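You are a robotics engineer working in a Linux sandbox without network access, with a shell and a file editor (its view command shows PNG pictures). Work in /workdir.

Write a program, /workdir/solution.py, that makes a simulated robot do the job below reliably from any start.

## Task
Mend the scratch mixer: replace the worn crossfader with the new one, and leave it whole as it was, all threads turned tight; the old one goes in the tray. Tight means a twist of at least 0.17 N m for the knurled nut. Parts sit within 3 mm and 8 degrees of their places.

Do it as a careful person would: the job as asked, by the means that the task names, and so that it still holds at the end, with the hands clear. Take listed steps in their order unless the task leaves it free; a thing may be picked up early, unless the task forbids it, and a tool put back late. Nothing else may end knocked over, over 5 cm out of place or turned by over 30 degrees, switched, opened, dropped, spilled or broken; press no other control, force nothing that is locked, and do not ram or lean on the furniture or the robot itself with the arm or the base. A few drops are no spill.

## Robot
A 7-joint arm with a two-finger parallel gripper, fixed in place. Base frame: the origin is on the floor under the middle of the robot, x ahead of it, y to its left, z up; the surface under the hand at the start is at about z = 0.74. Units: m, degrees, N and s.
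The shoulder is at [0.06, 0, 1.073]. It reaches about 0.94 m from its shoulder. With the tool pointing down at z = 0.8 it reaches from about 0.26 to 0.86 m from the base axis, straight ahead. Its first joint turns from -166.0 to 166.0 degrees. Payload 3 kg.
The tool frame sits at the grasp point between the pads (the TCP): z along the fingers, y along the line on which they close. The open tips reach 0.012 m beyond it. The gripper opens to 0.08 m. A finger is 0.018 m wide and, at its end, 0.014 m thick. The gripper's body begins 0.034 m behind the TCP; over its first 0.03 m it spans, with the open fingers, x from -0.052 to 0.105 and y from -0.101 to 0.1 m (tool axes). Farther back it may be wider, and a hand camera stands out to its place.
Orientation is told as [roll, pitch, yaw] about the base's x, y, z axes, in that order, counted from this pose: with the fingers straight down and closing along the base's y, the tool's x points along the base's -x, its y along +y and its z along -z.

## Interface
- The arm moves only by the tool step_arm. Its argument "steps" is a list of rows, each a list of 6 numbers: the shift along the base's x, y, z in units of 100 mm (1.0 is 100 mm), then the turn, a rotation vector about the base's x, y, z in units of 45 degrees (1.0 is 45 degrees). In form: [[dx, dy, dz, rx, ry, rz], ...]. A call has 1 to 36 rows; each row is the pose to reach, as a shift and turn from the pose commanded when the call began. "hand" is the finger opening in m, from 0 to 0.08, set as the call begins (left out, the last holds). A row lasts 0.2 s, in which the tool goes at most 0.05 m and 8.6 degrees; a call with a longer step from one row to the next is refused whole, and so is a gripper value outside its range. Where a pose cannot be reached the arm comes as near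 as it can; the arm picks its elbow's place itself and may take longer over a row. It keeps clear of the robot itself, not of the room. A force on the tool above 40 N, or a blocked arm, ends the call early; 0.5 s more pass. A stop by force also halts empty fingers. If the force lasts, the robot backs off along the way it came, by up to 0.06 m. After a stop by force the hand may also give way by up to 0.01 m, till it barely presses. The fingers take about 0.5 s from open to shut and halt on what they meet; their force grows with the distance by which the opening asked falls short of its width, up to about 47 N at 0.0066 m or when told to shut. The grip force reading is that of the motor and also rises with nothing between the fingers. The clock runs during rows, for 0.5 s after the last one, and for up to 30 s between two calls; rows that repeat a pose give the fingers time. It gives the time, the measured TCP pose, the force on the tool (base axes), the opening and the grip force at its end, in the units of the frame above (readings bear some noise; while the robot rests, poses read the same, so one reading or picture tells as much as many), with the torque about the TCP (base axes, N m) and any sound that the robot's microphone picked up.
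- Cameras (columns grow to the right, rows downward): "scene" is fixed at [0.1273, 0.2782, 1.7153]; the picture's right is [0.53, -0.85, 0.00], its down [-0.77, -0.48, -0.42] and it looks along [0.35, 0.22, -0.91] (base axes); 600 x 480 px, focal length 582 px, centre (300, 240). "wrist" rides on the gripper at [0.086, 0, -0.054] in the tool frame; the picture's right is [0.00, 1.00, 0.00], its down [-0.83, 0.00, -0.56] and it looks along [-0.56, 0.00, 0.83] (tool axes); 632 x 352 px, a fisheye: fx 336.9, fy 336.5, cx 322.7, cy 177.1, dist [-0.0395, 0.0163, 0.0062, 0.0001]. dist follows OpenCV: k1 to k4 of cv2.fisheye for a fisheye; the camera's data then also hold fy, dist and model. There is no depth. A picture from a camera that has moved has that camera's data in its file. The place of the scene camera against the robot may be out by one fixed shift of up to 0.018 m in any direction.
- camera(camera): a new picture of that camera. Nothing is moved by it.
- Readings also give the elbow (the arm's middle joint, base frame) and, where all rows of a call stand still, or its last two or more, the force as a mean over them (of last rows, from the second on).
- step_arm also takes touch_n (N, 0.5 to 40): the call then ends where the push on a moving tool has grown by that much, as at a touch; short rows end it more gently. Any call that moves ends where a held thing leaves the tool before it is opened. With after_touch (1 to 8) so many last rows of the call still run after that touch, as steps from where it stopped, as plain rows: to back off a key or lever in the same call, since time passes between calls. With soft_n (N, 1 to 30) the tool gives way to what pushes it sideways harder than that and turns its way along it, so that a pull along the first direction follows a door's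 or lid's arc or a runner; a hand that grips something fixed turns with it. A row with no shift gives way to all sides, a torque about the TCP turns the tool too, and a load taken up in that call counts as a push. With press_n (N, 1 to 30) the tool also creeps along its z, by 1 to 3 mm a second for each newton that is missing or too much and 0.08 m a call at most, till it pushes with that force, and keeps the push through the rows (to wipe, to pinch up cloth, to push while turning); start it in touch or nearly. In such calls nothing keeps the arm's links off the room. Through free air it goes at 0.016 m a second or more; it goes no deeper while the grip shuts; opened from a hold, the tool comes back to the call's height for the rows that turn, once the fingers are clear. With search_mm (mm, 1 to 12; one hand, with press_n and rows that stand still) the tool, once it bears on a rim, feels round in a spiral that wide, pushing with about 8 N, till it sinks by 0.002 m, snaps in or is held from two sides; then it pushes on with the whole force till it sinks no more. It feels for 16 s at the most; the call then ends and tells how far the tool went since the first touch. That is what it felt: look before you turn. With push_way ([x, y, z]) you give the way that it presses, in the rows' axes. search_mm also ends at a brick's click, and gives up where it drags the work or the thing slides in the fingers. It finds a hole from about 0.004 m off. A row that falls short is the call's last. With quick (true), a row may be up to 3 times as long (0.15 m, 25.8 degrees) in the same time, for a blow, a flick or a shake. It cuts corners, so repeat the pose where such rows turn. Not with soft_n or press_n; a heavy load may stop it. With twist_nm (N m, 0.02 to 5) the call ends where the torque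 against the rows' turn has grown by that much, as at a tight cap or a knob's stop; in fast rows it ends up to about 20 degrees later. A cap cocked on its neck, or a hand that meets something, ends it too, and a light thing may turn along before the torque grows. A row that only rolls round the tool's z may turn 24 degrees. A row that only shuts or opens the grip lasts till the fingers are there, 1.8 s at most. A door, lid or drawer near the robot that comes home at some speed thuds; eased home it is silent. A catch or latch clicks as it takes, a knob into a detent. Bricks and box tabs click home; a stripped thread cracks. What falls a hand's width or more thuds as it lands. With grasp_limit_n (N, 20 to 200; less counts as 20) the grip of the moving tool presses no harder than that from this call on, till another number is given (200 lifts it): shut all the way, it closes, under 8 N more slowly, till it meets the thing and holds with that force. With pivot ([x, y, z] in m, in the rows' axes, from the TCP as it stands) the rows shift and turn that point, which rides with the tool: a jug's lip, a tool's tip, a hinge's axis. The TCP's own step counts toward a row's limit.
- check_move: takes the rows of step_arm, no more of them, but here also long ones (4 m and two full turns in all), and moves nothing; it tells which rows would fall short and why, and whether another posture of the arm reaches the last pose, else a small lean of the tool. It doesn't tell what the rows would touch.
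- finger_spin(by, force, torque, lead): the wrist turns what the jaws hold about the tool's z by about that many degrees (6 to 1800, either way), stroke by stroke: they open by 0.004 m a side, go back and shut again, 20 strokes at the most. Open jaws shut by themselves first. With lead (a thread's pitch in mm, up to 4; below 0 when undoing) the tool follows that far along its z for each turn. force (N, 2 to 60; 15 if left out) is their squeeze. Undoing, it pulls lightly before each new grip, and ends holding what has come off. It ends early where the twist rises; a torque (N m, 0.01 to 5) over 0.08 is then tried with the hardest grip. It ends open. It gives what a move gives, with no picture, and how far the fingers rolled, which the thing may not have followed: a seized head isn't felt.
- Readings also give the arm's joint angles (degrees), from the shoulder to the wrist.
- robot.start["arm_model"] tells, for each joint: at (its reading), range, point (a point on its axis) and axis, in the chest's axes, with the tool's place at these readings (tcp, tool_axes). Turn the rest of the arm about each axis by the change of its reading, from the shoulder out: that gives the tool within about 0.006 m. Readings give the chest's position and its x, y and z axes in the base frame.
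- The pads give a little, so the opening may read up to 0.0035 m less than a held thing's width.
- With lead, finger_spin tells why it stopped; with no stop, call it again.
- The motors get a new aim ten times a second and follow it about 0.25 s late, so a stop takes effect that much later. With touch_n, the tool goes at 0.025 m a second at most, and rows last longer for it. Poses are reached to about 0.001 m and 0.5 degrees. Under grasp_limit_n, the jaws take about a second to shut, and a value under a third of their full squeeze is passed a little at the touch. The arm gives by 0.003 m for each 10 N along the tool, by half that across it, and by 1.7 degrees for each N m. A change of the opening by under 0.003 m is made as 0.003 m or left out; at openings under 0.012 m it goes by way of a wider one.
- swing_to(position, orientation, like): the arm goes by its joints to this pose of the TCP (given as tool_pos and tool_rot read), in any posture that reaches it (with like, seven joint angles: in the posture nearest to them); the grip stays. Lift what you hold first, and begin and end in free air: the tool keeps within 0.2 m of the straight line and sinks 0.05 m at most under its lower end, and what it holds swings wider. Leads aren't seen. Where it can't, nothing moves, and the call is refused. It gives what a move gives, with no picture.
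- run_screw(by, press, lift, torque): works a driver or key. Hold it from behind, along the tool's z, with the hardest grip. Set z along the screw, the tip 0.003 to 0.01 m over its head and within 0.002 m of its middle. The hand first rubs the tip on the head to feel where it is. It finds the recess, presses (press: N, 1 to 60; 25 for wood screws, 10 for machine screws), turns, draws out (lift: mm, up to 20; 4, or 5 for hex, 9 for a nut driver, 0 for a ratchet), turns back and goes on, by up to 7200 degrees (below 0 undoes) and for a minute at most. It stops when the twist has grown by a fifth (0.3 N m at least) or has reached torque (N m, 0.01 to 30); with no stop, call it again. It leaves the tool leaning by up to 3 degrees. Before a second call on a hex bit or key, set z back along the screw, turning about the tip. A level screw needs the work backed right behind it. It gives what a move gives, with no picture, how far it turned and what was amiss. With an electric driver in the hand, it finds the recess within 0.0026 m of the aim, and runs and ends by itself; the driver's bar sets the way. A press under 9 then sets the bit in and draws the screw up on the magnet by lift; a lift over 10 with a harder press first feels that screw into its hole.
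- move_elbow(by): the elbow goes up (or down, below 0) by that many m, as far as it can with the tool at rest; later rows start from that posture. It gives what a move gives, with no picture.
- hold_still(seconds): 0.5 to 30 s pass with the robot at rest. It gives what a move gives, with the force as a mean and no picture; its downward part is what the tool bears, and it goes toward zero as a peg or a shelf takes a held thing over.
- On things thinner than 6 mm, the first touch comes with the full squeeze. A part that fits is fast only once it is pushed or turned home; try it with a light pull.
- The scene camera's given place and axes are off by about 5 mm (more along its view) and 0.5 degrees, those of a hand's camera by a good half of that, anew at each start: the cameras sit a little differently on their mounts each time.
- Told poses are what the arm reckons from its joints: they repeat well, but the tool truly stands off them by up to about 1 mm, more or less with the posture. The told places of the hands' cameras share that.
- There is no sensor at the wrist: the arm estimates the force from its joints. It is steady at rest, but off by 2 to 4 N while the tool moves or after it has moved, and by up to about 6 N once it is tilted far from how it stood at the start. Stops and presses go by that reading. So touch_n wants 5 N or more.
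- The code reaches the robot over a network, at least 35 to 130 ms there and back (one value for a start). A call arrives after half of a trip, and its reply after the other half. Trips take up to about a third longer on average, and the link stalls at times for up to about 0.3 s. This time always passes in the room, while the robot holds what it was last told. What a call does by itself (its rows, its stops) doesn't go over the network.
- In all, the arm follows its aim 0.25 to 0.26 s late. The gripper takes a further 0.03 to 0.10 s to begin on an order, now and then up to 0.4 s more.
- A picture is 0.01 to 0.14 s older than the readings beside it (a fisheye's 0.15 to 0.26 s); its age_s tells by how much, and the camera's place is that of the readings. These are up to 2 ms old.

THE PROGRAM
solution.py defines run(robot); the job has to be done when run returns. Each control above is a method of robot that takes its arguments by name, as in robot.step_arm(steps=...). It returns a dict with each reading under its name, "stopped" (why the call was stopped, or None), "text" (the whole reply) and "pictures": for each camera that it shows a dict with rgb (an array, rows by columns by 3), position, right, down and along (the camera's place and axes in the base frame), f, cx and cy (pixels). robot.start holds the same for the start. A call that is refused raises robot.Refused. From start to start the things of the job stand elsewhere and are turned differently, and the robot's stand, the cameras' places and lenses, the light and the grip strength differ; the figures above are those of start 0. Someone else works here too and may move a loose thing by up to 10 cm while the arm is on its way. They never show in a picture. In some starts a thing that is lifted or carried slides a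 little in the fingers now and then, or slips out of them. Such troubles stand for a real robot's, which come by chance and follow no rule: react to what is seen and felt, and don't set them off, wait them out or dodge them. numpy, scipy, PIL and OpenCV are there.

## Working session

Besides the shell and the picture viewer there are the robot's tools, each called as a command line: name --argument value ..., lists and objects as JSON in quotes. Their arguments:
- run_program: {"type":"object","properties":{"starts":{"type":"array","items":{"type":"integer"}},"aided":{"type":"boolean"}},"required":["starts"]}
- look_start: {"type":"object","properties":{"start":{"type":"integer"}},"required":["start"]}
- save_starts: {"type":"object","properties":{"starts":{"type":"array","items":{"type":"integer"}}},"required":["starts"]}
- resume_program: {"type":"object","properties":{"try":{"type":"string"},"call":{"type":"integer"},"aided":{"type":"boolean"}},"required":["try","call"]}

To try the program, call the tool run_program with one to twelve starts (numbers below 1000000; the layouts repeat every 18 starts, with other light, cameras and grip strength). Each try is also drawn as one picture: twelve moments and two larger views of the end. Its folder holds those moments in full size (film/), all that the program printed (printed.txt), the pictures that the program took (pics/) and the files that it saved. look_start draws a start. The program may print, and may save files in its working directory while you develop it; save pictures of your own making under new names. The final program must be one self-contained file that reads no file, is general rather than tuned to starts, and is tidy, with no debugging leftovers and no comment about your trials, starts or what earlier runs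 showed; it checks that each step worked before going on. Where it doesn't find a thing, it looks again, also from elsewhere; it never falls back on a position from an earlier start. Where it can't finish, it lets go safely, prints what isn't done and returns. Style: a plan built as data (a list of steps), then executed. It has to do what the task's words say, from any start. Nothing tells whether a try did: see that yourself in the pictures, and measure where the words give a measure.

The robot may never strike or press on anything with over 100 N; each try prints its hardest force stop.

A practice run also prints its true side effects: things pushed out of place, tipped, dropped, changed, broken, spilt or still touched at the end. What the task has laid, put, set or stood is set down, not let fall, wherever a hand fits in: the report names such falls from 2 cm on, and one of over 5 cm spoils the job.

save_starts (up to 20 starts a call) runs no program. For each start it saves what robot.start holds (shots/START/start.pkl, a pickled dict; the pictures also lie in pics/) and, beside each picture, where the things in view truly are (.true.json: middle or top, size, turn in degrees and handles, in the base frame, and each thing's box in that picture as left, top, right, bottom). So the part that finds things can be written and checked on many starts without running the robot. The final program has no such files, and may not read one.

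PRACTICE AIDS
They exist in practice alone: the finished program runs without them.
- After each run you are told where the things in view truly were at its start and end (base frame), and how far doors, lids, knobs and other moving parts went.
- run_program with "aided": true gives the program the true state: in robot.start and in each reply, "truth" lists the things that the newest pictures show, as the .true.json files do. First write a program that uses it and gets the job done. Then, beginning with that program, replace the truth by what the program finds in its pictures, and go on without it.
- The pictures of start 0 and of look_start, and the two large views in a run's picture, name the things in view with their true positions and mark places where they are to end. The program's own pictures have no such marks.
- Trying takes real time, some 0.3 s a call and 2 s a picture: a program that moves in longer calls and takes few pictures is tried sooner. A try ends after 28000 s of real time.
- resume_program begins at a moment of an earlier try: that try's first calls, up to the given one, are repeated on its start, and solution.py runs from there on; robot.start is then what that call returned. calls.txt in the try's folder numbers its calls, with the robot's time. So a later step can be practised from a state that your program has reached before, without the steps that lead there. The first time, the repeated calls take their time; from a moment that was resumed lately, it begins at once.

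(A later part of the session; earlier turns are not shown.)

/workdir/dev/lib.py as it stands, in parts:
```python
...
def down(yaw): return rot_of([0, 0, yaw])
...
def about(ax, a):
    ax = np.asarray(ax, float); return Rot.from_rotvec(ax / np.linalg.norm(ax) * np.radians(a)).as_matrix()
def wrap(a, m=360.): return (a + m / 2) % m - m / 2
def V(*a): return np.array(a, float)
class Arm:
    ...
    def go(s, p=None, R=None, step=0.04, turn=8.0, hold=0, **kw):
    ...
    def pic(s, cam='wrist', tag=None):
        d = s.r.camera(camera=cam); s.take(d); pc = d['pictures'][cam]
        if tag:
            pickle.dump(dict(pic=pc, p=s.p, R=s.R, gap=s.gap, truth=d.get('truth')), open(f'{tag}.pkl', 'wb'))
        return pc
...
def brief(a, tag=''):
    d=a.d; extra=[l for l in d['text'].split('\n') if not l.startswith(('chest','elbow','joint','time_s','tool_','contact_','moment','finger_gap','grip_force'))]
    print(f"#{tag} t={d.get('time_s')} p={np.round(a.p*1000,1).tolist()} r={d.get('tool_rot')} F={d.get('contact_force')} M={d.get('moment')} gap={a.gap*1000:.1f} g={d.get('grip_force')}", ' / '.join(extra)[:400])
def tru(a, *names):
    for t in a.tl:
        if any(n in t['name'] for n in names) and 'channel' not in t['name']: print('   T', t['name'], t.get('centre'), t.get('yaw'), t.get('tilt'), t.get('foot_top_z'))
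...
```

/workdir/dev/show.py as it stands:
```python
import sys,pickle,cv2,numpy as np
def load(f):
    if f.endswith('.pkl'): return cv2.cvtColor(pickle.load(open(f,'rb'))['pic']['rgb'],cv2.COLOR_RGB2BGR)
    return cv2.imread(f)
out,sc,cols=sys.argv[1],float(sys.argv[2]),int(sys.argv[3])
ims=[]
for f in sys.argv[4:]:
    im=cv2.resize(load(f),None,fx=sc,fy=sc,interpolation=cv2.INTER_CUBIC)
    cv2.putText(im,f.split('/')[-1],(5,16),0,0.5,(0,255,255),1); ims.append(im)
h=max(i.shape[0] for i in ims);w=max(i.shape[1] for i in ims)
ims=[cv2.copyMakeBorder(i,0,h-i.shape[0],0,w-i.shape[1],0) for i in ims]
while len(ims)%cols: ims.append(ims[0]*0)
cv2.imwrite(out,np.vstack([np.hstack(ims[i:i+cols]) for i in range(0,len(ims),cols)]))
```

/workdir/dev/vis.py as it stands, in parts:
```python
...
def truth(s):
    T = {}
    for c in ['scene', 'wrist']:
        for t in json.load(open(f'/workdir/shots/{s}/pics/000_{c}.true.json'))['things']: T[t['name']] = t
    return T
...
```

resume_program --try "004_start0" --call 41 --aided true

```text
start 0: the program ran to its end; ended at 364 s after 76 calls; force stops 0; side effects: fader worn is still touched; picture: runs/006_start0/film.png
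truly, at the start (base frame, m): scratch mixer middle [0.443, 0.406, 0.781], turned -101.0 degrees; fader cover middle [0.369, 0.42, 0.804], turned -101.0 degrees; fader cap middle [0.369, 0.42, 0.824], turned -101.0 degrees; new crossfader middle [0.658, 0.228, 0.751], turned 13.0 degrees; knurled nut middle [0.378, 0.47, 0.82], turned -101.0 degrees; knurled nut middle [0.359, 0.37, 0.82], turned -101.0 degrees; worn crossfader middle [0.369, 0.42, 0.805], turned -101.0 degrees; scrap tray top [0.471, 0.618, 0.744], turned -100.0 degrees; speaker driver middle [0.435, -0.01, 0.748], turned -90.0 degrees; grille cap middle [0.53, -0.01, 0.75], turned -90.0 degrees; spare part holder middle [0.485, 0.21, 0.747], turned -90.0 degrees; felt ring middle [0.435, -0.09, 0.749], turned -90.0 degrees; scratch mixer channel two gain knob middle [0.512, 0.328, 0.803], turned to 0.0 degrees (shut -140.0, open 140.0); scratch mixer channel two fader middle [0.465, 0.361, 0.801], slid to 0.036 (shut 0.0, open 0.045); ear pad middle [0.625, -0.015, 0.749], turned -90.0 degrees; ear cup middle [0.555, -0.141, 0.753], turned -90.0 degrees
truly, at the end (base frame, m): scratch mixer middle [0.442, 0.405, 0.781], turned -100.0 degrees; fader cover middle [0.56, 0.12, 0.749], turned -90.0 degrees; fader cap middle [0.359, 0.2, 0.749], turned -101.0 degrees; new crossfader middle [0.658, 0.228, 0.751], turned 13.0 degrees; knurled nut middle [0.429, 0.098, 0.748], turned 90.0 degrees; knurled nut middle [0.36, 0.13, 0.748], turned 120.0 degrees; worn crossfader middle [0.367, 0.418, 0.855], turned -100.0 degrees; scrap tray top [0.471, 0.618, 0.744], turned -100.0 degrees; scratch mixer channel two fader middle [0.464, 0.36, 0.801], slid to 0.036 (shut 0.0, open 0.045); scratch mixer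 channel one fader middle [0.478, 0.439, 0.801], slid to 0.036 (shut 0.0, open 0.045); scratch mixer channel two gain knob middle [0.511, 0.327, 0.803], turned to 0.0 degrees (shut -140.0, open 140.0); scratch mixer channel one gain knob middle [0.534, 0.453, 0.803], turned to 0.0 degrees (shut -140.0, open 140.0); tray middle [0.471, 0.618, 0.752], turned -100.0 degrees; spare part holder middle [0.485, 0.21, 0.747], turned -90.0 degrees; speaker driver middle [0.435, -0.01, 0.748], turned -90.0 degrees
truly, parts that move: scratch mixer channel two gain knob turns from -140 (shut) to 140 (open) degrees: 0 at the start, 0 to 0 on the way, 0 at the end; scratch mixer channel two fader slides from 0 (shut) to 45 (open) mm: 36 at the start, 36 to 36 on the way, 36 at the end; scratch mixer channel one fader slides from 0 (shut) to 45 (open) mm: 36 at the start, 36 to 36 on the way, 36 at the end; scratch mixer channel one gain knob turns from -140 (shut) to 140 (open) degrees: 0 at the start, 0 to 0 on the way, 0 at the end
[-2.49, -0.7, -2.29]
   T fader cover [0.367, 0.418, 0.804] -100.0 0 [0.795, 0.813]
   T knurled nut [0.378, 0.47, 0.868] -40.0 0 [0.861, 0.876]
   T knurled nut [0.36, 0.13, 0.748] 120.0 0 [0.74, 0.755]
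#set t=325.8 p=[430.2, 99.1, 753.9] r=[0.0, -0.2, 30.0] F=[-0.2, 1.0, 0.5] M=[-0.06, 0.01, -0.11] gap=23.8 g=27.3 stopped in row 5: the force on the tool changed by as much as was asked; the commanded pose now lies on the row's line, as far along as the tool got
   T knurled nut [0.429, 0.098, 0.748] 90.0 0 [0.74, 0.755]
   T knurled nut [0.36, 0.13, 0.748] 120.0 0 [0.74, 0.755]
   T fader cover [0.367, 0.418, 0.804] -100.0 0 [0.795, 0.813]
#cover t=337.3 p=[366.7, 418.1, 809.9] r=[0.0, 0.4, 80.0] F=[-0.2, 0.6, 0.6] M=[-0.02, -0.12, -0.06] gap=39.5 g=29.0 mean force: [-0.3, 0.67, 0.61]
#pull t=338.5 p=[366.5, 418.2, 813.8] r=[0.0, 0.5, 80.0] F=[0.2, 1.0, -1.0] M=[0.01, -0.1, 0.07] gap=39.5 g=29.2 mean force: [0.34, 0.86, -0.84]
# t=340.0 p=[366.3, 418.2, 853.3] r=[0.0, 0.5, 80.0] F=[0.1, 1.7, -1.0] M=[-0.15, 0.06, 0.04] gap=39.5 g=29.0 
   T fader cover [0.367, 0.418, 0.848] -100.0 0 [0.839, 0.857]
   T worn crossfader [0.367, 0.419, 0.805] -100.0 0 [0.785, 0.825]
#set t=346.6 p=[560.4, 120.6, 754.8] r=[0.0, 0.2, 89.8] F=[-0.9, 1.7, 0.4] M=[-0.01, -0.24, 0.08] gap=39.5 g=29.2 stopped in row 6: the force on the tool changed by as much as was asked; the commanded pose now lies on the row's line, as far along as the tool got
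   T fader cover [0.56, 0.12, 0.749] -90.0 0 [0.74, 0.758]
#worn t=357.4 p=[366.3, 418.0, 809.0] r=[0.2, 0.1, 80.2] F=[1.3, 2.8, 1.0] M=[-0.24, -0.08, -0.11] gap=21.3 g=47.3 mean force: [1.01, 2.84, 0.72]
#pull t=358.6 p=[366.3, 418.0, 809.0] r=[0.2, 0.1, 80.2] F=[1.6, 3.1, -5.6] M=[-0.17, -0.11, -0.12] gap=21.3 g=46.7 mean force: [2.19, 3.53, -5.2]
#pull t=359.7 p=[366.2, 418.1, 810.3] r=[0.2, 0.2, 80.2] F=[1.0, 3.2, -10.0] M=[-0.29, -0.09, -0.11] gap=21.3 g=47.2 mean force: [1.15, 3.65, -9.9]
#pull t=360.9 p=[366.3, 417.9, 812.5] r=[0.2, 0.2, 80.2] F=[2.3, 2.5, -9.9] M=[-0.11, 0.08, -0.05] gap=21.3 g=47.0 mean force: [2.26, 2.62, -10.03]
#pull t=362.0 p=[366.2, 418.4, 816.9] r=[0.2, 0.1, 80.2] F=[0.4, 2.3, -1.3] M=[-0.09, -0.17, -0.07] gap=21.3 g=46.9 mean force: [0.08, 1.38, -2.09] / heard: pop
# t=363.1 p=[366.3, 417.7, 828.7] r=[0.2, 0.1, 80.3] F=[-0.3, 1.9, -2.4] M=[-0.07, -0.19, -0.05] gap=21.3 g=46.7 
   T scratch mixer [0.442, 0.405, 0.781] -100.0 0 [0.74, 0.823]
   T worn crossfader [0.367, 0.418, 0.825] -100.0 1 [0.805, 0.845]
```

```bash
cd /workdir; head -c 5500 runs/006*/printed.txt | cut -c1-300
```

```text
#finger_spin t=242.9 p=[357.8, 369.0, 837.2] r=[0.2, -0.2, -80.9] F=[1.3, 1.4, -1.5] M=[0.09, 0.22, -0.19] gap=23.8 g=27.6 fingers rolled: -110.0 / strokes: 2 / stopped: it has come off its thread and is still held
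#set t=252.0 p=[360.2, 130.6, 754.2] r=[0.0, 0.0, 30.2] F=[0.2, 1.2, -0.4] M=[-0.07, -0.18, 0.1] gap=23.8 g=27.8 stopped in row 5: the force on the tool changed by as much as was asked; the commanded pose now lies on the row's line, as far along as the tool got
   T knurled nut [0.377, 0.469, 0.82] -100.0 0 [0.813, 0.828]
   T knurled nut [0.36, 0.13, 0.748] 120.0 0 [0.74, 0.755]
#quick t=256.7 p=[377.0, 470.0, 879.7] r=[-0.3, -0.1, -0.3] F=[0.6, 0.0, -2.0] M=[0.12, 0.06, -0.13] gap=35.7 g=0.0 
[0.377  0.4695 0.88  ] [13.8, 26.2, 42.6, 122.4, -27.4, 41.2, 75.0]
# t=258.8 p=[376.9, 468.7, 827.2] r=[-0.2, 0.0, -19.9] F=[-0.3, 1.7, -0.3] M=[-0.23, -0.1, 0.01] gap=35.7 g=0.1 
[20.1, 31.5, 34.8, 122.1, -31.1, 35.4, 97.0]
#turn0 t=262.1 p=[376.5, 469.0, 828.0] r=[0.0, 0.1, -99.5] F=[-3.2, -0.3, 1.1] M=[-0.13, 0.15, -0.03] gap=23.8 g=26.5 
[-9.3, 60.0, 69.1, 118.1, -69.9, 59.4, -162.9] [0.377  0.4695 0.827 ]
#back t=265.9 p=[376.8, 469.1, 827.2] r=[0.0, -0.1, -20.5] F=[0.4, 1.1, -0.9] M=[0.02, 0.04, -0.23] gap=31.8 g=0.1 
#turn1 t=269.2 p=[376.5, 469.9, 828.6] r=[0.1, 0.3, -99.7] F=[-2.0, 3.8, 1.0] M=[-0.04, 0.23, -0.13] gap=23.8 g=25.4 
[-9.5, 60.3, 69.4, 118.1, -70.4, 59.5, -162.5] [0.377  0.4695 0.8276]
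#back t=273.6 p=[377.1, 469.6, 827.9] r=[0.0, 0.2, -20.6] F=[0.5, 1.6, -0.1] M=[-0.01, 0.18, 0.02] gap=31.8 g=0.0 
#turn2 t=277.0 p=[376.1, 468.6, 829.2] r=[0.1, 0.2, -99.9] F=[-3.2, -1.7, 1.6] M=[0.15, 0.01, -0.06] gap=24.1 g=27.6 
[-9.8, 60.5, 69.7, 118.3, -70.5, 59.9, -162.2] [0.377  0.4695 0.8282]
#back t=280.9 p=[376.9, 468.8, 829.0] r=[-0.2, 0.1, -20.3] F=[-0.4, 1.4, 0.2] M=[0.0, -0.07, -0.09] gap=32.2 g=0.0 
#turn3 t=284.3 p=[375.9, 468.3, 829.3] r=[0.0, 0.1, -99.5] F=[-3.6, -0.3, 0.3] M=[0.01, -0.05, -0.16] gap=24.1 g=27.6 
[-9.9, 60.7, 69.9, 118.3, -70.7, 60.1, -162.5] [0.377  0.4695 0.8288]
#back t=288.2 p=[376.7, 469.4, 830.0] r=[0.2, 0.1, -20.6] F=[1.6, 0.6, -2.1] M=[0.01, 0.06, -0.16] gap=32.2 g=0.0 
#turn4 t=291.4 p=[376.2, 469.0, 830.8] r=[0.0, 0.0, -99.6] F=[-2.8, 0.0, 1.6] M=[-0.23, 0.03, -0.1] gap=23.8 g=27.7 
[-9.9, 61.0, 70.2, 118.1, -70.6, 60.7, -162.6] [0.377  0.4695 0.8294]
#back t=295.3 p=[376.9, 469.1, 830.0] r=[0.0, 0.2, -20.6] F=[1.0, 0.4, -1.7] M=[0.07, 0.2, -0.05] gap=31.8 g=0.1 
#turn5 t=298.7 p=[376.0, 468.5, 830.5] r=[0.0, 0.0, -99.7] F=[-3.8, -0.6, 0.7] M=[-0.18, -0.05, 0.02] gap=24.1 g=28.1 
[-10.1, 61.2, 70.4, 118.1, -70.9, 60.9, -162.4] [0.377  0.4695 0.83  ]
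#back t=302.6 p=[376.6, 469.6, 830.6] r=[0.0, 0.1, -20.4] F=[0.2, 1.9, -0.7] M=[-0.25, 0.02, 0.04] gap=32.2 g=0.1 
#turn6 t=306.2 p=[375.9, 468.5, 831.4] r=[-0.1, 0.1, -99.9] F=[-4.8, -0.4, -5.0] M=[0.1, 0.0, -0.11] gap=24.1 g=27.8 
[-10.4, 61.4, 70.7, 118.3, -71.1, 61.1, -162.1] [0.377  0.4695 0.8321]
#pull t=307.3 p=[375.9, 468.5, 831.4] r=[-0.1, 0.1, -99.8] F=[-4.3, 0.9, -9.8] M=[0.09, 0.03, -0.11] gap=24.1 g=27.5 mean force: [-4.36, 0.77, -9.43]
#back t=311.8 p=[377.2, 468.6, 830.5] r=[-0.2, 0.1, -20.8] F=[0.7, 1.0, -0.7] M=[-0.03, -0.07, -0.14] gap=32.2 g=0.0 
#turn7 t=315.4 p=[376.1, 468.5, 833.5] r=[0.0, 0.3, -100.0] F=[-2.9, -2.4, -0.7] M=[-0.06, -0.05, -0.02] gap=23.8 g=27.7 
[-10.7, 61.5, 71.0, 118.4, -71.3, 61.2, -161.9] [0.377  0.4695 0.8326]
#pull t=316.5 p=[376.3, 468.4, 834.7] r=[-0.1, 0.2, -99.7] F=[-2.5, -0.8, -2.3] M=[-0.06, -0.01, -0.1] gap=23.8 g=27.2 mean force: [-2.49, -0.7, -2.29]
   T fader cover [0.367, 0.418, 0.804] -100.0 0 [0.795, 0.813]
   T knurled nut [0.378, 0.47, 0.868] -40.0 0 [0.861, 0.876]
   T knurled nut [0.36, 0.13, 0.748] 120.0 0 [0.74, 0.755]
#set t=325.8 p=[430.2, 99.1, 753.9] r=[0.0, -0.2, 30.0] F=[-0.2, 1.0, 0.5] M=[-0.06, 0.01, -0.11] gap=23.8 g=27.3 stopped in row 5: the force on the tool changed by as much as was asked; the commanded pose now lies on the row's line, as far along as the tool got
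   T knurled nut [0.429, 0.098, 0.748] 90.0 0 [0.74, 0.755]
   T knurled nut [0.36, 0.13, 0.748] 120.0 0 [0.74, 0.755]
   T fader cover [0.367, 0.418, 0.804] -100.0 0 [0.795, 0.813]
#cover t=337.3 p=[366.7, 418.1, 809.9] r=[0.0, 0.4, 80.0] F=[-0.2, 0.6, 0.6] M=[-0.02, -0.12, -0.06] gap=39.5 g=29.0 mean force: [-0.3, 0.67, 0.61]
#pull t=338.5 p=[366.5, 418.2, 813.8] r=[0.0, 0.5, 80.0] F=[0.2, 1.0, -1.0] M=[0.01, -0.1, 0.07] gap=39.5 g=29.2 mean force: [0.34, 0.86, -0.84]
# t=340.0 p=[366.3, 418.2, 853.3] r=[0.0, 0.5, 80.0] F=[0.1, 1.7, -1.0] M=[-0.15, 0.06, 0.04] gap=39.5 g=29.0 
   T fader cover [0.367, 0.418, 0.848] -100.0 0 [0.839, 0.857]
   T worn crossfader [0.367, 0.419, 0.805] -100.0 0 [0.785, 0.825]
#set t=346.6 p=[560.4, 120.6, 754.8] r=[0.0, 0.2, 89.8] F=[-0.9, 1.7, 0.4] M=[-0.01, -0.24, 0.08] gap=39.5 g=29.2 stopped in row 6: the force on the tool changed by as much as was asked; the commanded pose now lies on the row's line, as far along as the tool got
   T fader cover [0.56, 0.12, 0.749] -90.0 0 [0.74, 0.758]
#worn t=357.4 p=[366.3, 418.0, 809.0] r=[0.2, 0.1, 80.2] F=[1.3, 2.8, 1.0] M=[-0.24, -0.08, -0.11] gap=21.3 g=47.3 mean force: [1.01, 2.84, 0.72]
#pull t=358.6 p=[366.3, 418.0, 809.0] r=[0.2, 0.1, 80.2] F=[1.6, 3.1, -5.6] M=[-0.17, -0.11, -0.12] gap=21.3 g=46.7 mean force: [2.19, 3.53, -5.2]
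#pull t=359.7 p=[366.2, 418.1, 810.3] r=[0.2, 0.2, 80.2] F=[1.0, 3.2, -10.0] M=[-0.29, -0.09, -0.11] gap=21.3 g=47.2 mean force: [1.15, 3.65, -9.9]
#pull t=36
```

```bash
cd /workdir/runs/006_start0; python3 ../../dev/show.py ../../pics/a.png 1 3 nutT2.pkl cov0.pkl cov1.pkl cov2.pkl cov3.pkl cov4.pkl w0.pkl w1.pkl w2.pkl w3.pkl w4.pkl nutH.pkl
```

```text
(no output)
```

View /workdir/pics/a.png

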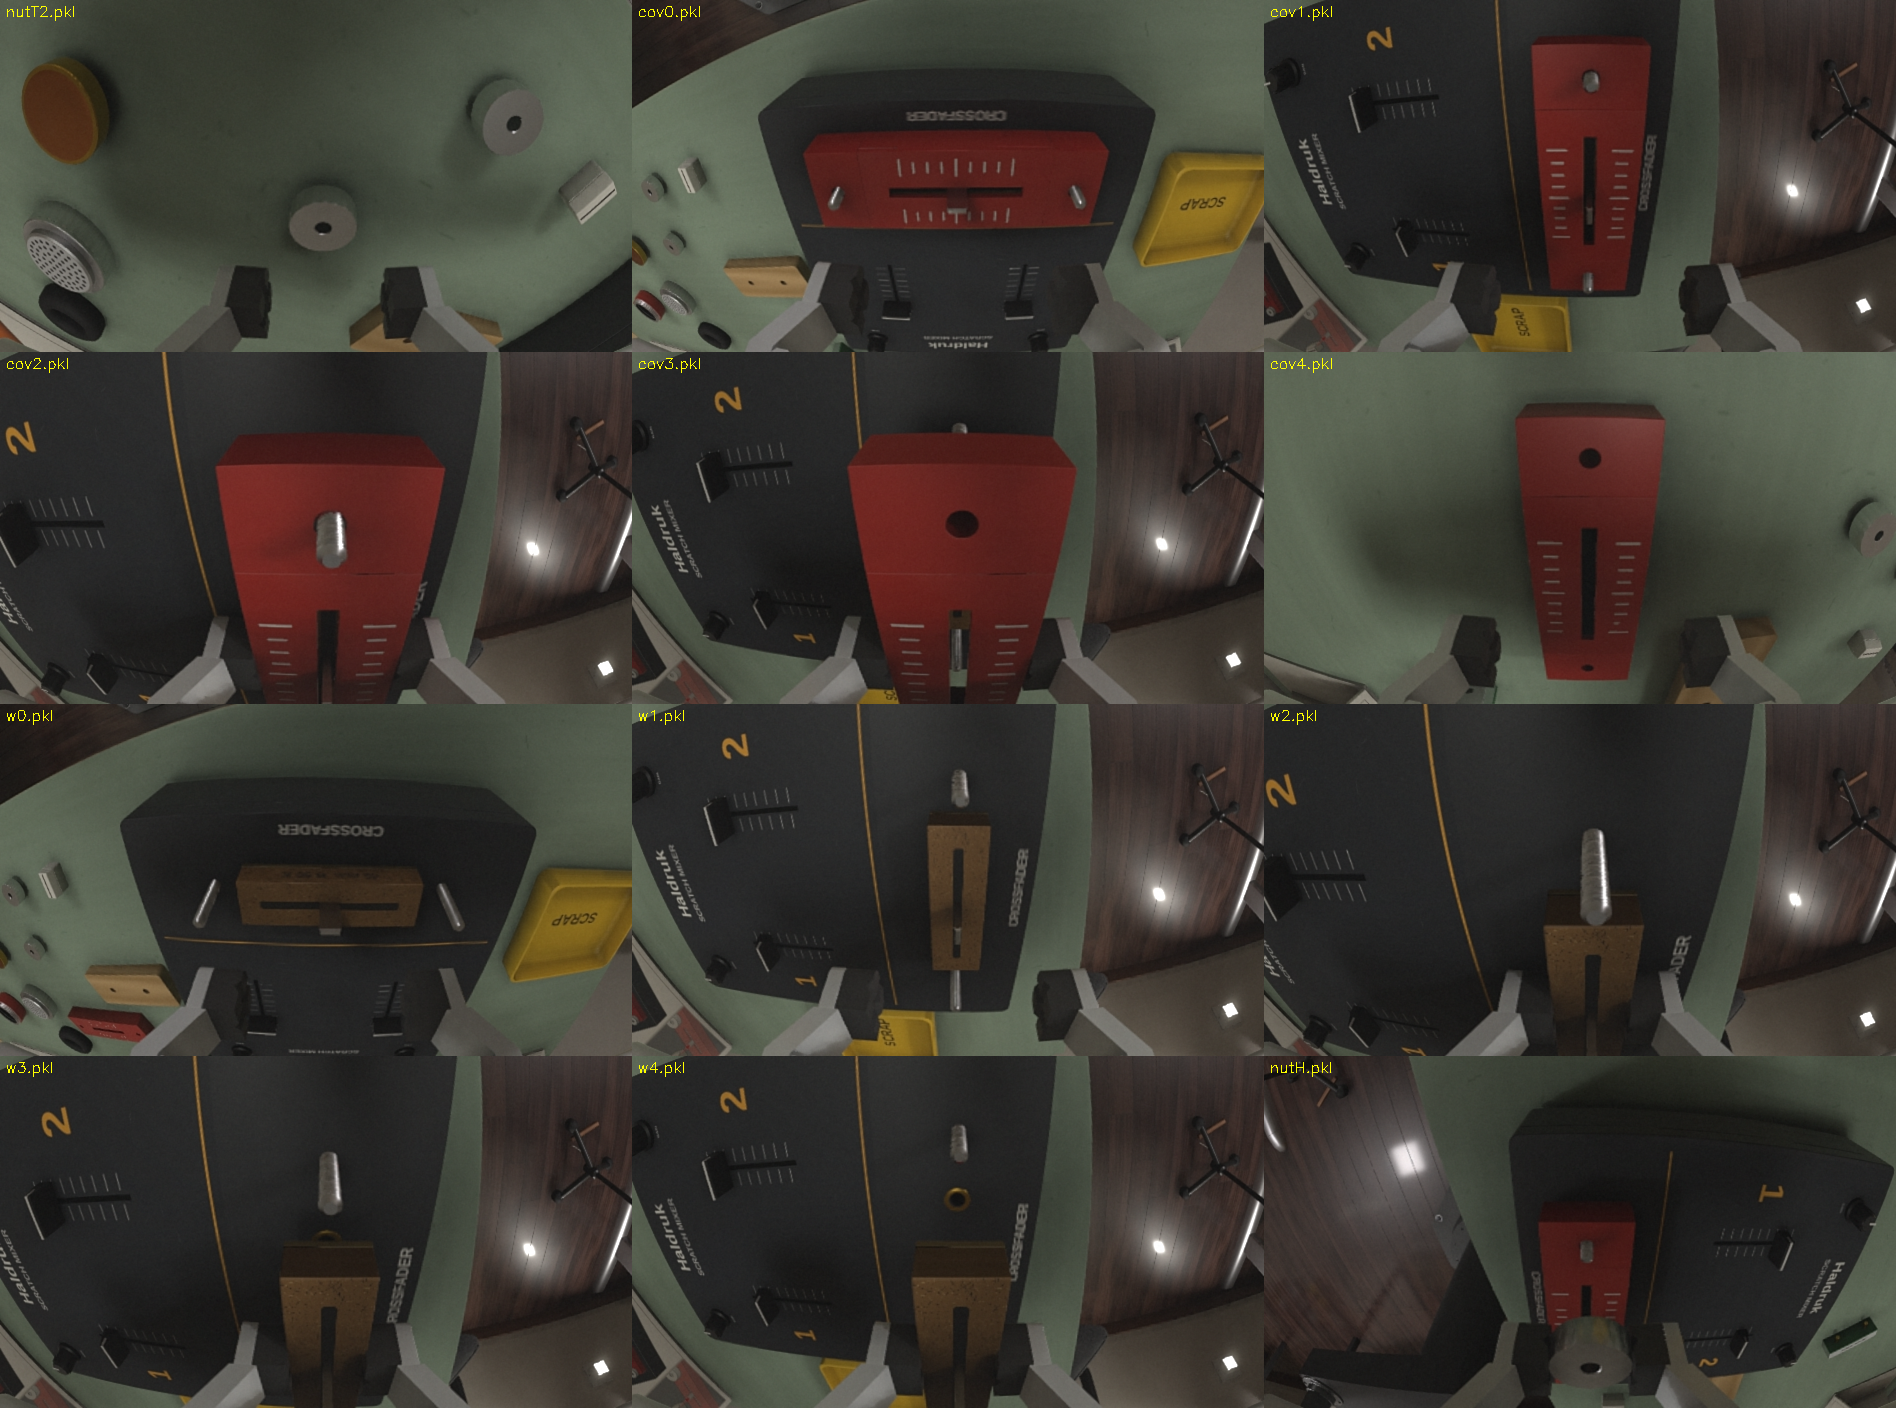

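```bash
cd /workdir; cat >> dev/lib.py <<'EOF'
def lean(yaw, th): return down(yaw) @ about([0,1,0], th)
Q=dict(step=0.06,turn=18,quick=True)
EOF
cat > dev/e6.py <<'EOF'
def run(robot):
    a = Arm(robot)
    P=V(0.49,0.2,0.80); yaw=22+90
    a.go(V(P[0],P[1],0.95), down(yaw),**Q)
    for th in [0,45,55,62,70,-25,-32,-40]:
        z0=0.74+max(0.02,0.11*np.sin(np.radians(-th))-0.03*np.cos(np.radians(th))+0.005, 0.052*np.sin(np.radians(th))-0.03*np.cos(np.radians(th))+0.005)
        a.go(V(P[0],P[1],z0+0.03), lean(yaw,th),**Q); a.go(V(P[0],P[1],z0),hold=1)
        a.go(V(P[0],P[1],0.74),touch_n=6,step=0.004); brief(a,f'th {th}'); print(a.d['joint angles'],a.d['elbow'])
        if th in (62,-32): a.pic('scene',f's{th}'); a.pic(tag=f'w{th}')
        a.go(a.cp+V(0,0,0.04))
EOF
cat dev/lib.py dev/e6.py > solution.py
```

```text
(no output)
```

run_program --starts '[2]'

```text
start 2: the program ran to its end; ended at 41 s after 37 calls; force stops 0; side effects: none; picture: runs/007_start2/film.png
truly, at the start (base frame, m): scratch mixer middle [0.687, 0.442, 0.781], turned -96.0 degrees; fader cover middle [0.612, 0.451, 0.804], turned -96.0 degrees; fader cap middle [0.612, 0.451, 0.824], turned -96.0 degrees; new crossfader middle [0.465, 0.373, 0.751], turned 172.0 degrees; knurled nut middle [0.617, 0.501, 0.82], turned -96.0 degrees; knurled nut middle [0.606, 0.4, 0.82], turned -96.0 degrees; worn crossfader middle [0.612, 0.451, 0.805], turned -96.0 degrees; scrap tray top [0.578, 0.636, 0.744], turned -96.0 degrees
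truly, at the end (base frame, m): scratch mixer middle [0.687, 0.442, 0.781], turned -96.0 degrees; fader cover middle [0.612, 0.451, 0.804], turned -96.0 degrees; fader cap middle [0.612, 0.451, 0.824], turned -96.0 degrees; new crossfader middle [0.465, 0.373, 0.751], turned 172.0 degrees; knurled nut middle [0.617, 0.501, 0.82], turned -96.0 degrees; knurled nut middle [0.606, 0.4, 0.82], turned -96.0 degrees; worn crossfader middle [0.612, 0.451, 0.805], turned -96.0 degrees; scrap tray top [0.578, 0.636, 0.744], turned -96.0 degrees; spare part holder middle [0.585, 0.26, 0.747], turned -90.0 degrees; grille cap middle [0.63, 0.04, 0.75], turned -90.0 degrees; ear pad middle [0.725, 0.035, 0.749], turned -90.0 degrees; scratch mixer channel two fader middle [0.712, 0.399, 0.801], slid to 0.036 (shut 0.0, open 0.045); scratch mixer channel two gain knob middle [0.762, 0.37, 0.803], turned to 0.0 degrees (shut -140.0, open 140.0); ear cup middle [0.655, -0.091, 0.753], turned -90.0 degrees; scratch mixer channel one fader middle [0.721, 0.479, 0.801], slid to 0.036 (shut 0.0, open 0.045); scratch mixer channel one gain knob middle [0.776, 0.497, 0.803], turned to 0.0 degrees (shut -140.0, open 140.0)
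truly, parts that move: scratch mixer channel two fader slides from 0 (shut) to 45 (open) mm: 36 at the start, 36 to 36 on the way, 36 at the end; scratch mixer channel two gain knob turns from -140 (shut) to 140 (open) degrees: 0 at the start, 0 to 0 on the way, 0 at the end; scratch mixer channel one fader slides from 0 (shut) to 45 (open) mm: 36 at the start, 36 to 36 on the way, 36 at the end; scratch mixer channel one gain knob turns from -140 (shut) to 140 (open) degrees: 0 at the start, 0 to 0 on the way, 0 at the end
e commanded pose now lies on the row's line, as far along as the tool got
[49.5, 29.9, -18.9, 137.5, 34.5, 16.7, -112.4] [0.2271, 0.1541, 1.308]
#th 45 t=10.5 p=[490.4, 200.4, 754.8] r=[0.1, 45.1, 112.1] F=[0.0, 0.4, 0.9] M=[-0.19, 0.04, 0.17] gap=79.9 g=0.0 stopped in row 4: the force on the tool changed by as much as was asked; the commanded pose now lies on the row's line, as far along as the tool got
[94.8, 55.1, -51.6, 131.0, 2.2, 32.5, -64.6] [0.1009, 0.293, 1.2121]
#th 55 t=15.0 p=[489.6, 201.0, 756.9] r=[-0.3, 54.9, 111.7] F=[-0.4, -1.2, 2.1] M=[-0.1, 0.31, 0.15] gap=79.9 g=0.0 stopped in row 6: the force on the tool changed by as much as was asked; the commanded pose now lies on the row's line, as far along as the tool got
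[99.1, 61.6, -53.2, 127.7, -0.7, 39.4, -59.3] [0.0779, 0.3081, 1.1799]
#th 62 t=19.3 p=[490.0, 198.8, 764.8] r=[0.5, 61.9, 112.4] F=[0.5, -0.9, 1.3] M=[-0.13, 0.32, 0.03] gap=79.9 g=0.1 stopped in row 5: the force on the tool changed by as much as was asked; the commanded pose now lies on the row's line, as far along as the tool got
[101.4, 65.2, -54.2, 125.5, -3.5, 44.9, -56.9] [0.0649, 0.3139, 1.1621]
#th 70 t=23.9 p=[490.1, 200.5, 773.2] r=[-0.3, 70.0, 112.0] F=[0.4, -1.2, 3.1] M=[0.09, 0.31, -0.08] gap=79.9 g=0.1 stopped in row 4: the force on the tool changed by as much as was asked; the commanded pose now lies on the row's line, as far along as the tool got
[103.5, 69.4, -54.8, 122.7, -6.5, 51.0, -53.9] [0.0519, 0.32, 1.1401]
#th -25 t=29.6 p=[489.9, 199.7, 755.0] r=[0.0, -24.9, 112.0] F=[-0.2, -0.1, -1.0] M=[0.08, 0.12, 0.17] gap=79.9 g=0.1 stopped in row 5: the force on the tool changed by as much as was asked; the commanded pose now lies on the row's line, as far along as the tool got
[31.4, 28.9, -9.1, 133.0, 61.5, 33.8, -145.2] [0.2579, 0.1051, 1.3102]
#th -32 t=34.5 p=[491.1, 200.1, 755.2] r=[0.3, -32.0, 111.8] F=[-0.5, -0.7, -1.0] M=[0.09, 0.01, -0.25] gap=79.9 g=0.0 stopped in row 8: the force on the tool changed by as much as was asked; the commanded pose now lies on the row's line, as far along as the tool got
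[26.5, 29.8, -7.5, 131.3, 63.8, 40.5, -149.5] [0.2691, 0.092, 1.3059]
#th -40 t=40.1 p=[489.0, 200.5, 763.1] r=[-0.3, -39.7, 112.1] F=[-0.3, 0.6, -0.8] M=[-0.15, 0.11, -0.15] gap=79.9 g=0.0 stopped in row 10: the force on the tool changed by as much as was asked; the commanded pose now lies on the row's line, as far along as the tool got
[21.8, 29.9, -6.0, 130.6, 66.0, 47.6, -153.7] [0.2751, 0.077, 1.3062]
```

```bash
cd /workdir/runs/007*; cat printed.txt | cut -c1-150; python3 ../../dev/show.py ../../pics/a.png 1 4 s62.pkl s-32.pkl w62.pkl w-32.pkl
```

```text
#th 0 t=6.0 p=[489.9, 199.4, 752.3] r=[0.1, -0.1, 112.0] F=[0.0, 0.1, -0.5] M=[-0.17, 0.21, 0.1] gap=79.9 g=0.0 stopped in row 4: the force on the too
[49.5, 29.9, -18.9, 137.5, 34.5, 16.7, -112.4] [0.2271, 0.1541, 1.308]
#th 45 t=10.5 p=[490.4, 200.4, 754.8] r=[0.1, 45.1, 112.1] F=[0.0, 0.4, 0.9] M=[-0.19, 0.04, 0.17] gap=79.9 g=0.0 stopped in row 4: the force on the t
[94.8, 55.1, -51.6, 131.0, 2.2, 32.5, -64.6] [0.1009, 0.293, 1.2121]
#th 55 t=15.0 p=[489.6, 201.0, 756.9] r=[-0.3, 54.9, 111.7] F=[-0.4, -1.2, 2.1] M=[-0.1, 0.31, 0.15] gap=79.9 g=0.0 stopped in row 6: the force on the
[99.1, 61.6, -53.2, 127.7, -0.7, 39.4, -59.3] [0.0779, 0.3081, 1.1799]
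#th 62 t=19.3 p=[490.0, 198.8, 764.8] r=[0.5, 61.9, 112.4] F=[0.5, -0.9, 1.3] M=[-0.13, 0.32, 0.03] gap=79.9 g=0.1 stopped in row 5: the force on the 
[101.4, 65.2, -54.2, 125.5, -3.5, 44.9, -56.9] [0.0649, 0.3139, 1.1621]
#th 70 t=23.9 p=[490.1, 200.5, 773.2] r=[-0.3, 70.0, 112.0] F=[0.4, -1.2, 3.1] M=[0.09, 0.31, -0.08] gap=79.9 g=0.1 stopped in row 4: the force on the
[103.5, 69.4, -54.8, 122.7, -6.5, 51.0, -53.9] [0.0519, 0.32, 1.1401]
#th -25 t=29.6 p=[489.9, 199.7, 755.0] r=[0.0, -24.9, 112.0] F=[-0.2, -0.1, -1.0] M=[0.08, 0.12, 0.17] gap=79.9 g=0.1 stopped in row 5: the force on t
[31.4, 28.9, -9.1, 133.0, 61.5, 33.8, -145.2] [0.2579, 0.1051, 1.3102]
#th -32 t=34.5 p=[491.1, 200.1, 755.2] r=[0.3, -32.0, 111.8] F=[-0.5, -0.7, -1.0] M=[0.09, 0.01, -0.25] gap=79.9 g=0.0 stopped in row 8: the force on 
[26.5, 29.8, -7.5, 131.3, 63.8, 40.5, -149.5] [0.2691, 0.092, 1.3059]
#th -40 t=40.1 p=[489.0, 200.5, 763.1] r=[-0.3, -39.7, 112.1] F=[-0.3, 0.6, -0.8] M=[-0.15, 0.11, -0.15] gap=79.9 g=0.0 stopped in row 10: the force o
[21.8, 29.9, -6.0, 130.6, 66.0, 47.6, -153.7] [0.2751, 0.077, 1.3062]
```

View /workdir/pics/a.png

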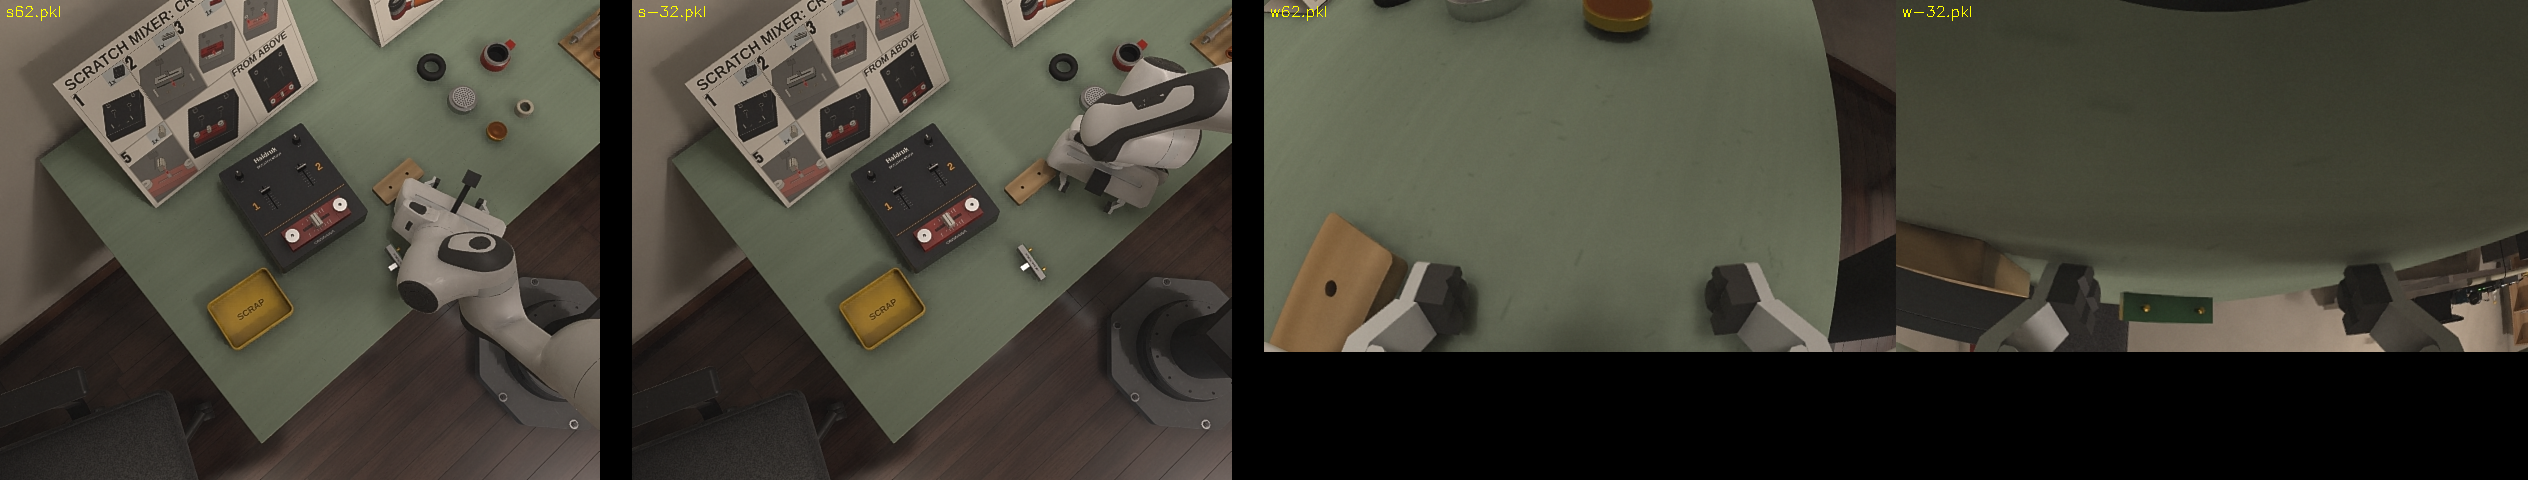

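```bash
cd /workdir; tail -1 runs/006*/calls.txt; cat > dev/e7.py <<'EOF'
def H(a): return V(np.cos(np.radians(a)),np.sin(np.radians(a)),0)
Z=V(0,0,1)
def run(robot):
    a = Arm(robot)
    a.go(a.cp+V(0,0,0.02)); a.go(V(0.471,0.618,0.87),**Q); a.pic(tag='tr0')
    a.go(V(0.471,0.618,0.775)); a.go(V(0.471,0.618,0.755),step=0.004,touch_n=6); brief(a,'tray')
    a.go(hand=0.04); a.go(V(0.471,0.618,0.83),hold=1); a.pic(tag='tr1'); tru(a,'worn')
    a.go(V(0.471,0.618,0.90)); a.go(V(0.368,0.419,0.86),down(80),hold=1,**Q); a.pic(tag='so0')
    a.go(V(0.368,0.419,0.86),down(-10),hold=1,**Q); a.pic(tag='so1')
    a.go(V(0.368,0.419,0.92))
    n=V(0.658,0.228,0.751); u=H(13-90); b=n-0.003*u
    a.go(V(b[0],b[1],0.90),down(13),**Q); a.go(V(b[0],b[1],0.80),hold=1); a.pic(tag='n0')
    a.go(V(b[0],b[1],0.7665),hold=1); a.go(hand=0,grasp_limit_n=30); brief(a,'thick'); a.go(a.cp+0.03*Z,hold=1); a.pic(tag='n1'); tru(a,'new')
    S=V(0.70,0.12,0); yaw=10+180
    a.go(S+0.80*Z,down(100),**Q); a.go(S+0.80*Z,down(yaw),**Q); a.go(S+0.772*Z); a.go(S+0.76*Z,step=0.003,touch_n=6); brief(a,'set')
    a.go(hand=0.04); a.go(S+0.80*Z,hold=1); a.pic(tag='n2'); tru(a,'new')
    t=a.truth['new crossfader']; n=V(*t['centre']); u=H(t['yaw']-90); b=n-0.003*u; yaw=t['yaw']-90
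    R=lean(yaw,52); g=b+0.004*u; g[2]=0.757
    a.go(S+0.84*Z,down(100),hand=0.08,**Q); a.go(g+0.05*Z+0.02*u,R,hold=1,**Q); a.pic(tag='n3'); print(a.d.get('joint angles'))
    a.go(g+0.03*Z); a.go(g,step=0.005,touch_n=6,hold=1); brief(a,'tilted'); a.pic(tag='n4')
    a.go(hand=0,grasp_limit_n=40); brief(a,'ends'); a.go(g+0.05*Z,hold=1); a.pic(tag='n5'); tru(a,'new')
    N=V(0.36,0.13,0); yaw=110; R=lean(yaw,-38)
    a.go(g+0.1*Z); a.go(N+0.85*Z,down(110),step=0.05,turn=12,quick=True); 
    w=R@V(1,0,0); w[2]=0; w/=np.linalg.norm(w)
    g=N+w*0.006+(0.755+0.007+0.004)*Z
    a.go(g+0.04*Z,R,step=0.05,turn=12,quick=True,hold=1); brief(a); a.pic(tag='n6'); tru(a,'new'); print(a.d.get('joint angles'))
    a.go(g+0.008*Z); a.go(g-0.005*Z,step=0.002,touch_n=6); brief(a,'on nut'); a.pic(tag='n7'); tru(a,'new')
    a.go(hand=0.08); a.go(a.cp+0.04*Z,step=0.02); a.pic(tag='n8'); tru(a,'new','nut')
    t=a.truth['new crossfader']; c=V(*t['centre'])
    a.go(V(c[0],c[1],0.81),down(110),hand=0.04,hold=1,**Q); a.pic(tag='n9')
    yaw=wrap(t['yaw']-20,180)+20
    a.go(V(c[0],c[1],0.81),down(yaw),hold=1,**Q); a.pic(tag='n10')
    a.go(V(c[0],c[1],0.769),step=0.02,hold=1); a.go(hand=0,grasp_limit_n=45); brief(a,'width'); a.go(a.cp+0.04*Z,hold=1); a.pic(tag='n11'); tru(a,'new','nut')
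    a.go(V(c[0],c[1],0.87)); a.go(V(0.3665,0.418,0.87),down(80),**Q); a.go(V(0.3665,0.418,0.84),hold=1); a.pic(tag='n12'); tru(a,'new','mixer')
EOF
cat dev/lib.py dev/e7.py > solution.py
```

```text
117 364.4 s camera
```

resume_program --try "006_start0" --call 117 --aided true

```text
start 0: the program ran to its end; ended at 421 s after 59 calls; force stops 0; side effects: fader new is still touched; picture: runs/008_start0/film.png
truly, at the start (base frame, m): scratch mixer middle [0.443, 0.406, 0.781], turned -101.0 degrees; fader cover middle [0.369, 0.42, 0.804], turned -101.0 degrees; fader cap middle [0.369, 0.42, 0.824], turned -101.0 degrees; new crossfader middle [0.658, 0.228, 0.751], turned 13.0 degrees; knurled nut middle [0.378, 0.47, 0.82], turned -101.0 degrees; knurled nut middle [0.359, 0.37, 0.82], turned -101.0 degrees; worn crossfader middle [0.369, 0.42, 0.805], turned -101.0 degrees; scrap tray top [0.471, 0.618, 0.744], turned -100.0 degrees; speaker driver middle [0.435, -0.01, 0.748], turned -90.0 degrees; grille cap middle [0.53, -0.01, 0.75], turned -90.0 degrees; spare part holder middle [0.485, 0.21, 0.747], turned -90.0 degrees; felt ring middle [0.435, -0.09, 0.749], turned -90.0 degrees; scratch mixer channel two gain knob middle [0.512, 0.328, 0.803], turned to 0.0 degrees (shut -140.0, open 140.0); scratch mixer channel two fader middle [0.465, 0.361, 0.801], slid to 0.036 (shut 0.0, open 0.045); ear pad middle [0.625, -0.015, 0.749], turned -90.0 degrees; ear cup middle [0.555, -0.141, 0.753], turned -90.0 degrees
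truly, at the end (base frame, m): scratch mixer middle [0.442, 0.405, 0.781], turned -100.0 degrees; new crossfader middle [0.367, 0.418, 0.836], turned -101.0 degrees; knurled nut middle [0.36, 0.132, 0.748], turned 120.0 degrees; worn crossfader middle [0.472, 0.619, 0.764], turned -100.0 degrees; scrap tray top [0.472, 0.619, 0.744], turned -100.0 degrees; scratch mixer channel two fader middle [0.464, 0.36, 0.801], slid to 0.036 (shut 0.0, open 0.045); scratch mixer channel one fader middle [0.478, 0.439, 0.801], slid to 0.036 (shut 0.0, open 0.045); scratch mixer channel two gain knob middle [0.511, 0.327, 0.803], turned to 0.0 degrees (shut -140.0, open 140.0); scratch mixer channel one gain knob middle [0.534, 0.453, 0.803], turned to 0.0 degrees (shut -140.0, open 140.0); tray middle [0.472, 0.619, 0.752], turned -100.0 degrees; spare part holder middle [0.485, 0.21, 0.747], turned -90.0 degrees
truly, parts that move: scratch mixer channel two gain knob turns from -140 (shut) to 140 (open) degrees: 0 at the start, 0 to 0 on the way, 0 at the end; scratch mixer channel two fader slides from 0 (shut) to 45 (open) mm: 36 at the start, 36 to 36 on the way, 36 at the end; scratch mixer channel one fader slides from 0 (shut) to 45 (open) mm: 36 at the start, 36 to 36 on the way, 36 at the end; scratch mixer channel one gain knob turns from -140 (shut) to 140 (open) degrees: 0 at the start, 0 to 0 on the way, 0 at the end
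#tray t=369.0 p=[471.0, 618.0, 767.7] r=[-0.1, 0.1, 80.2] F=[0.9, 0.3, 1.0] M=[0.0, 0.05, -0.05] gap=21.3 g=47.1 stopped in row 4: the force on the tool changed by as much as was asked; the commanded pose now lies on the row's line, as far along as the tool got
   T worn crossfader [0.472, 0.619, 0.764] -100.0 0 [0.744, 0.784]
#thick t=383.9 p=[657.2, 231.0, 767.3] r=[0.2, 0.0, 12.7] F=[0.1, 1.7, 0.4] M=[0.03, -0.07, -0.03] gap=13.3 g=28.0 mean force: [0.21, 1.7, 0.37]
   T new crossfader [0.658, 0.227, 0.781] 13.0 90 [0.769, 0.792]
#set t=390.9 p=[700.2, 120.8, 767.4] r=[-0.1, -0.1, -170.3] F=[0.4, 1.1, 0.4] M=[-0.22, 0.09, -0.12] gap=13.3 g=28.0 stopped in row 5: the force on the tool changed by as much as was asked; the commanded pose now lies on the row's line, as far along as the tool got
   T new crossfader [0.7, 0.123, 0.751] -170.0 90 [0.74, 0.762]
None
#tilted t=398.9 p=[700.6, 123.7, 758.8] r=[0.1, 51.8, 100.0] F=[1.2, 1.7, -0.2] M=[-0.09, 0.26, -0.11] gap=80.1 g=0.2 the forearm leant on something, up to 13 N
#ends t=399.9 p=[700.6, 123.7, 758.8] r=[0.2, 51.9, 100.1] F=[1.5, 1.3, 0.8] M=[-0.07, 0.3, -0.22] gap=73.5 g=38.6 mean force: [0.97, 1.92, 1.35] / the forearm leant on something, up to 12 N
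   T new crossfader [0.7, 0.123, 0.799] -170.0 90 [0.788, 0.81]
# t=405.7 p=[362.4, 123.5, 805.8] r=[-0.2, -37.8, 110.4] F=[-0.4, 1.3, 0.3] M=[-0.14, -0.2, 0.08] gap=73.5 g=39.1 
   T new crossfader [0.36, 0.13, 0.806] -160.0 0 [0.786, 0.826]
None
#on nut t=408.4 p=[361.9, 123.5, 764.9] r=[-0.1, -37.8, 110.4] F=[0.3, 1.6, 0.3] M=[0.01, -0.13, 0.12] gap=73.5 g=39.1 stopped in row 7: the force on the tool changed by as much as was asked; the commanded pose now lies on the row's line, as far along as the tool got
   T new crossfader [0.359, 0.13, 0.765] -160.0 0 [0.745, 0.785]
   T new crossfader [0.359, 0.132, 0.765] -160.0 0 [0.745, 0.785]
   T knurled nut [0.429, 0.098, 0.748] 90.0 0 [0.74, 0.755]
   T knurled nut [0.36, 0.131, 0.748] 120.0 0 [0.74, 0.755]
#width t=416.1 p=[359.1, 132.2, 768.7] r=[0.2, -0.2, 20.1] F=[0.1, 0.9, 1.0] M=[0.02, -0.06, 0.05] gap=21.3 g=46.5 mean force: [0.1, 0.98, 1.14]
   T new crossfader [0.359, 0.132, 0.805] -160.0 0 [0.785, 0.825]
   T knurled nut [0.429, 0.098, 0.748] 90.0 0 [0.74, 0.755]
   T knurled nut [0.36, 0.132, 0.748] 120.0 0 [0.74, 0.755]
   T scratch mixer [0.442, 0.405, 0.781] -100.0 0 [0.74, 0.823]
   T new crossfader [0.367, 0.418, 0.836] -101.0 0 [0.816, 0.856]
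```

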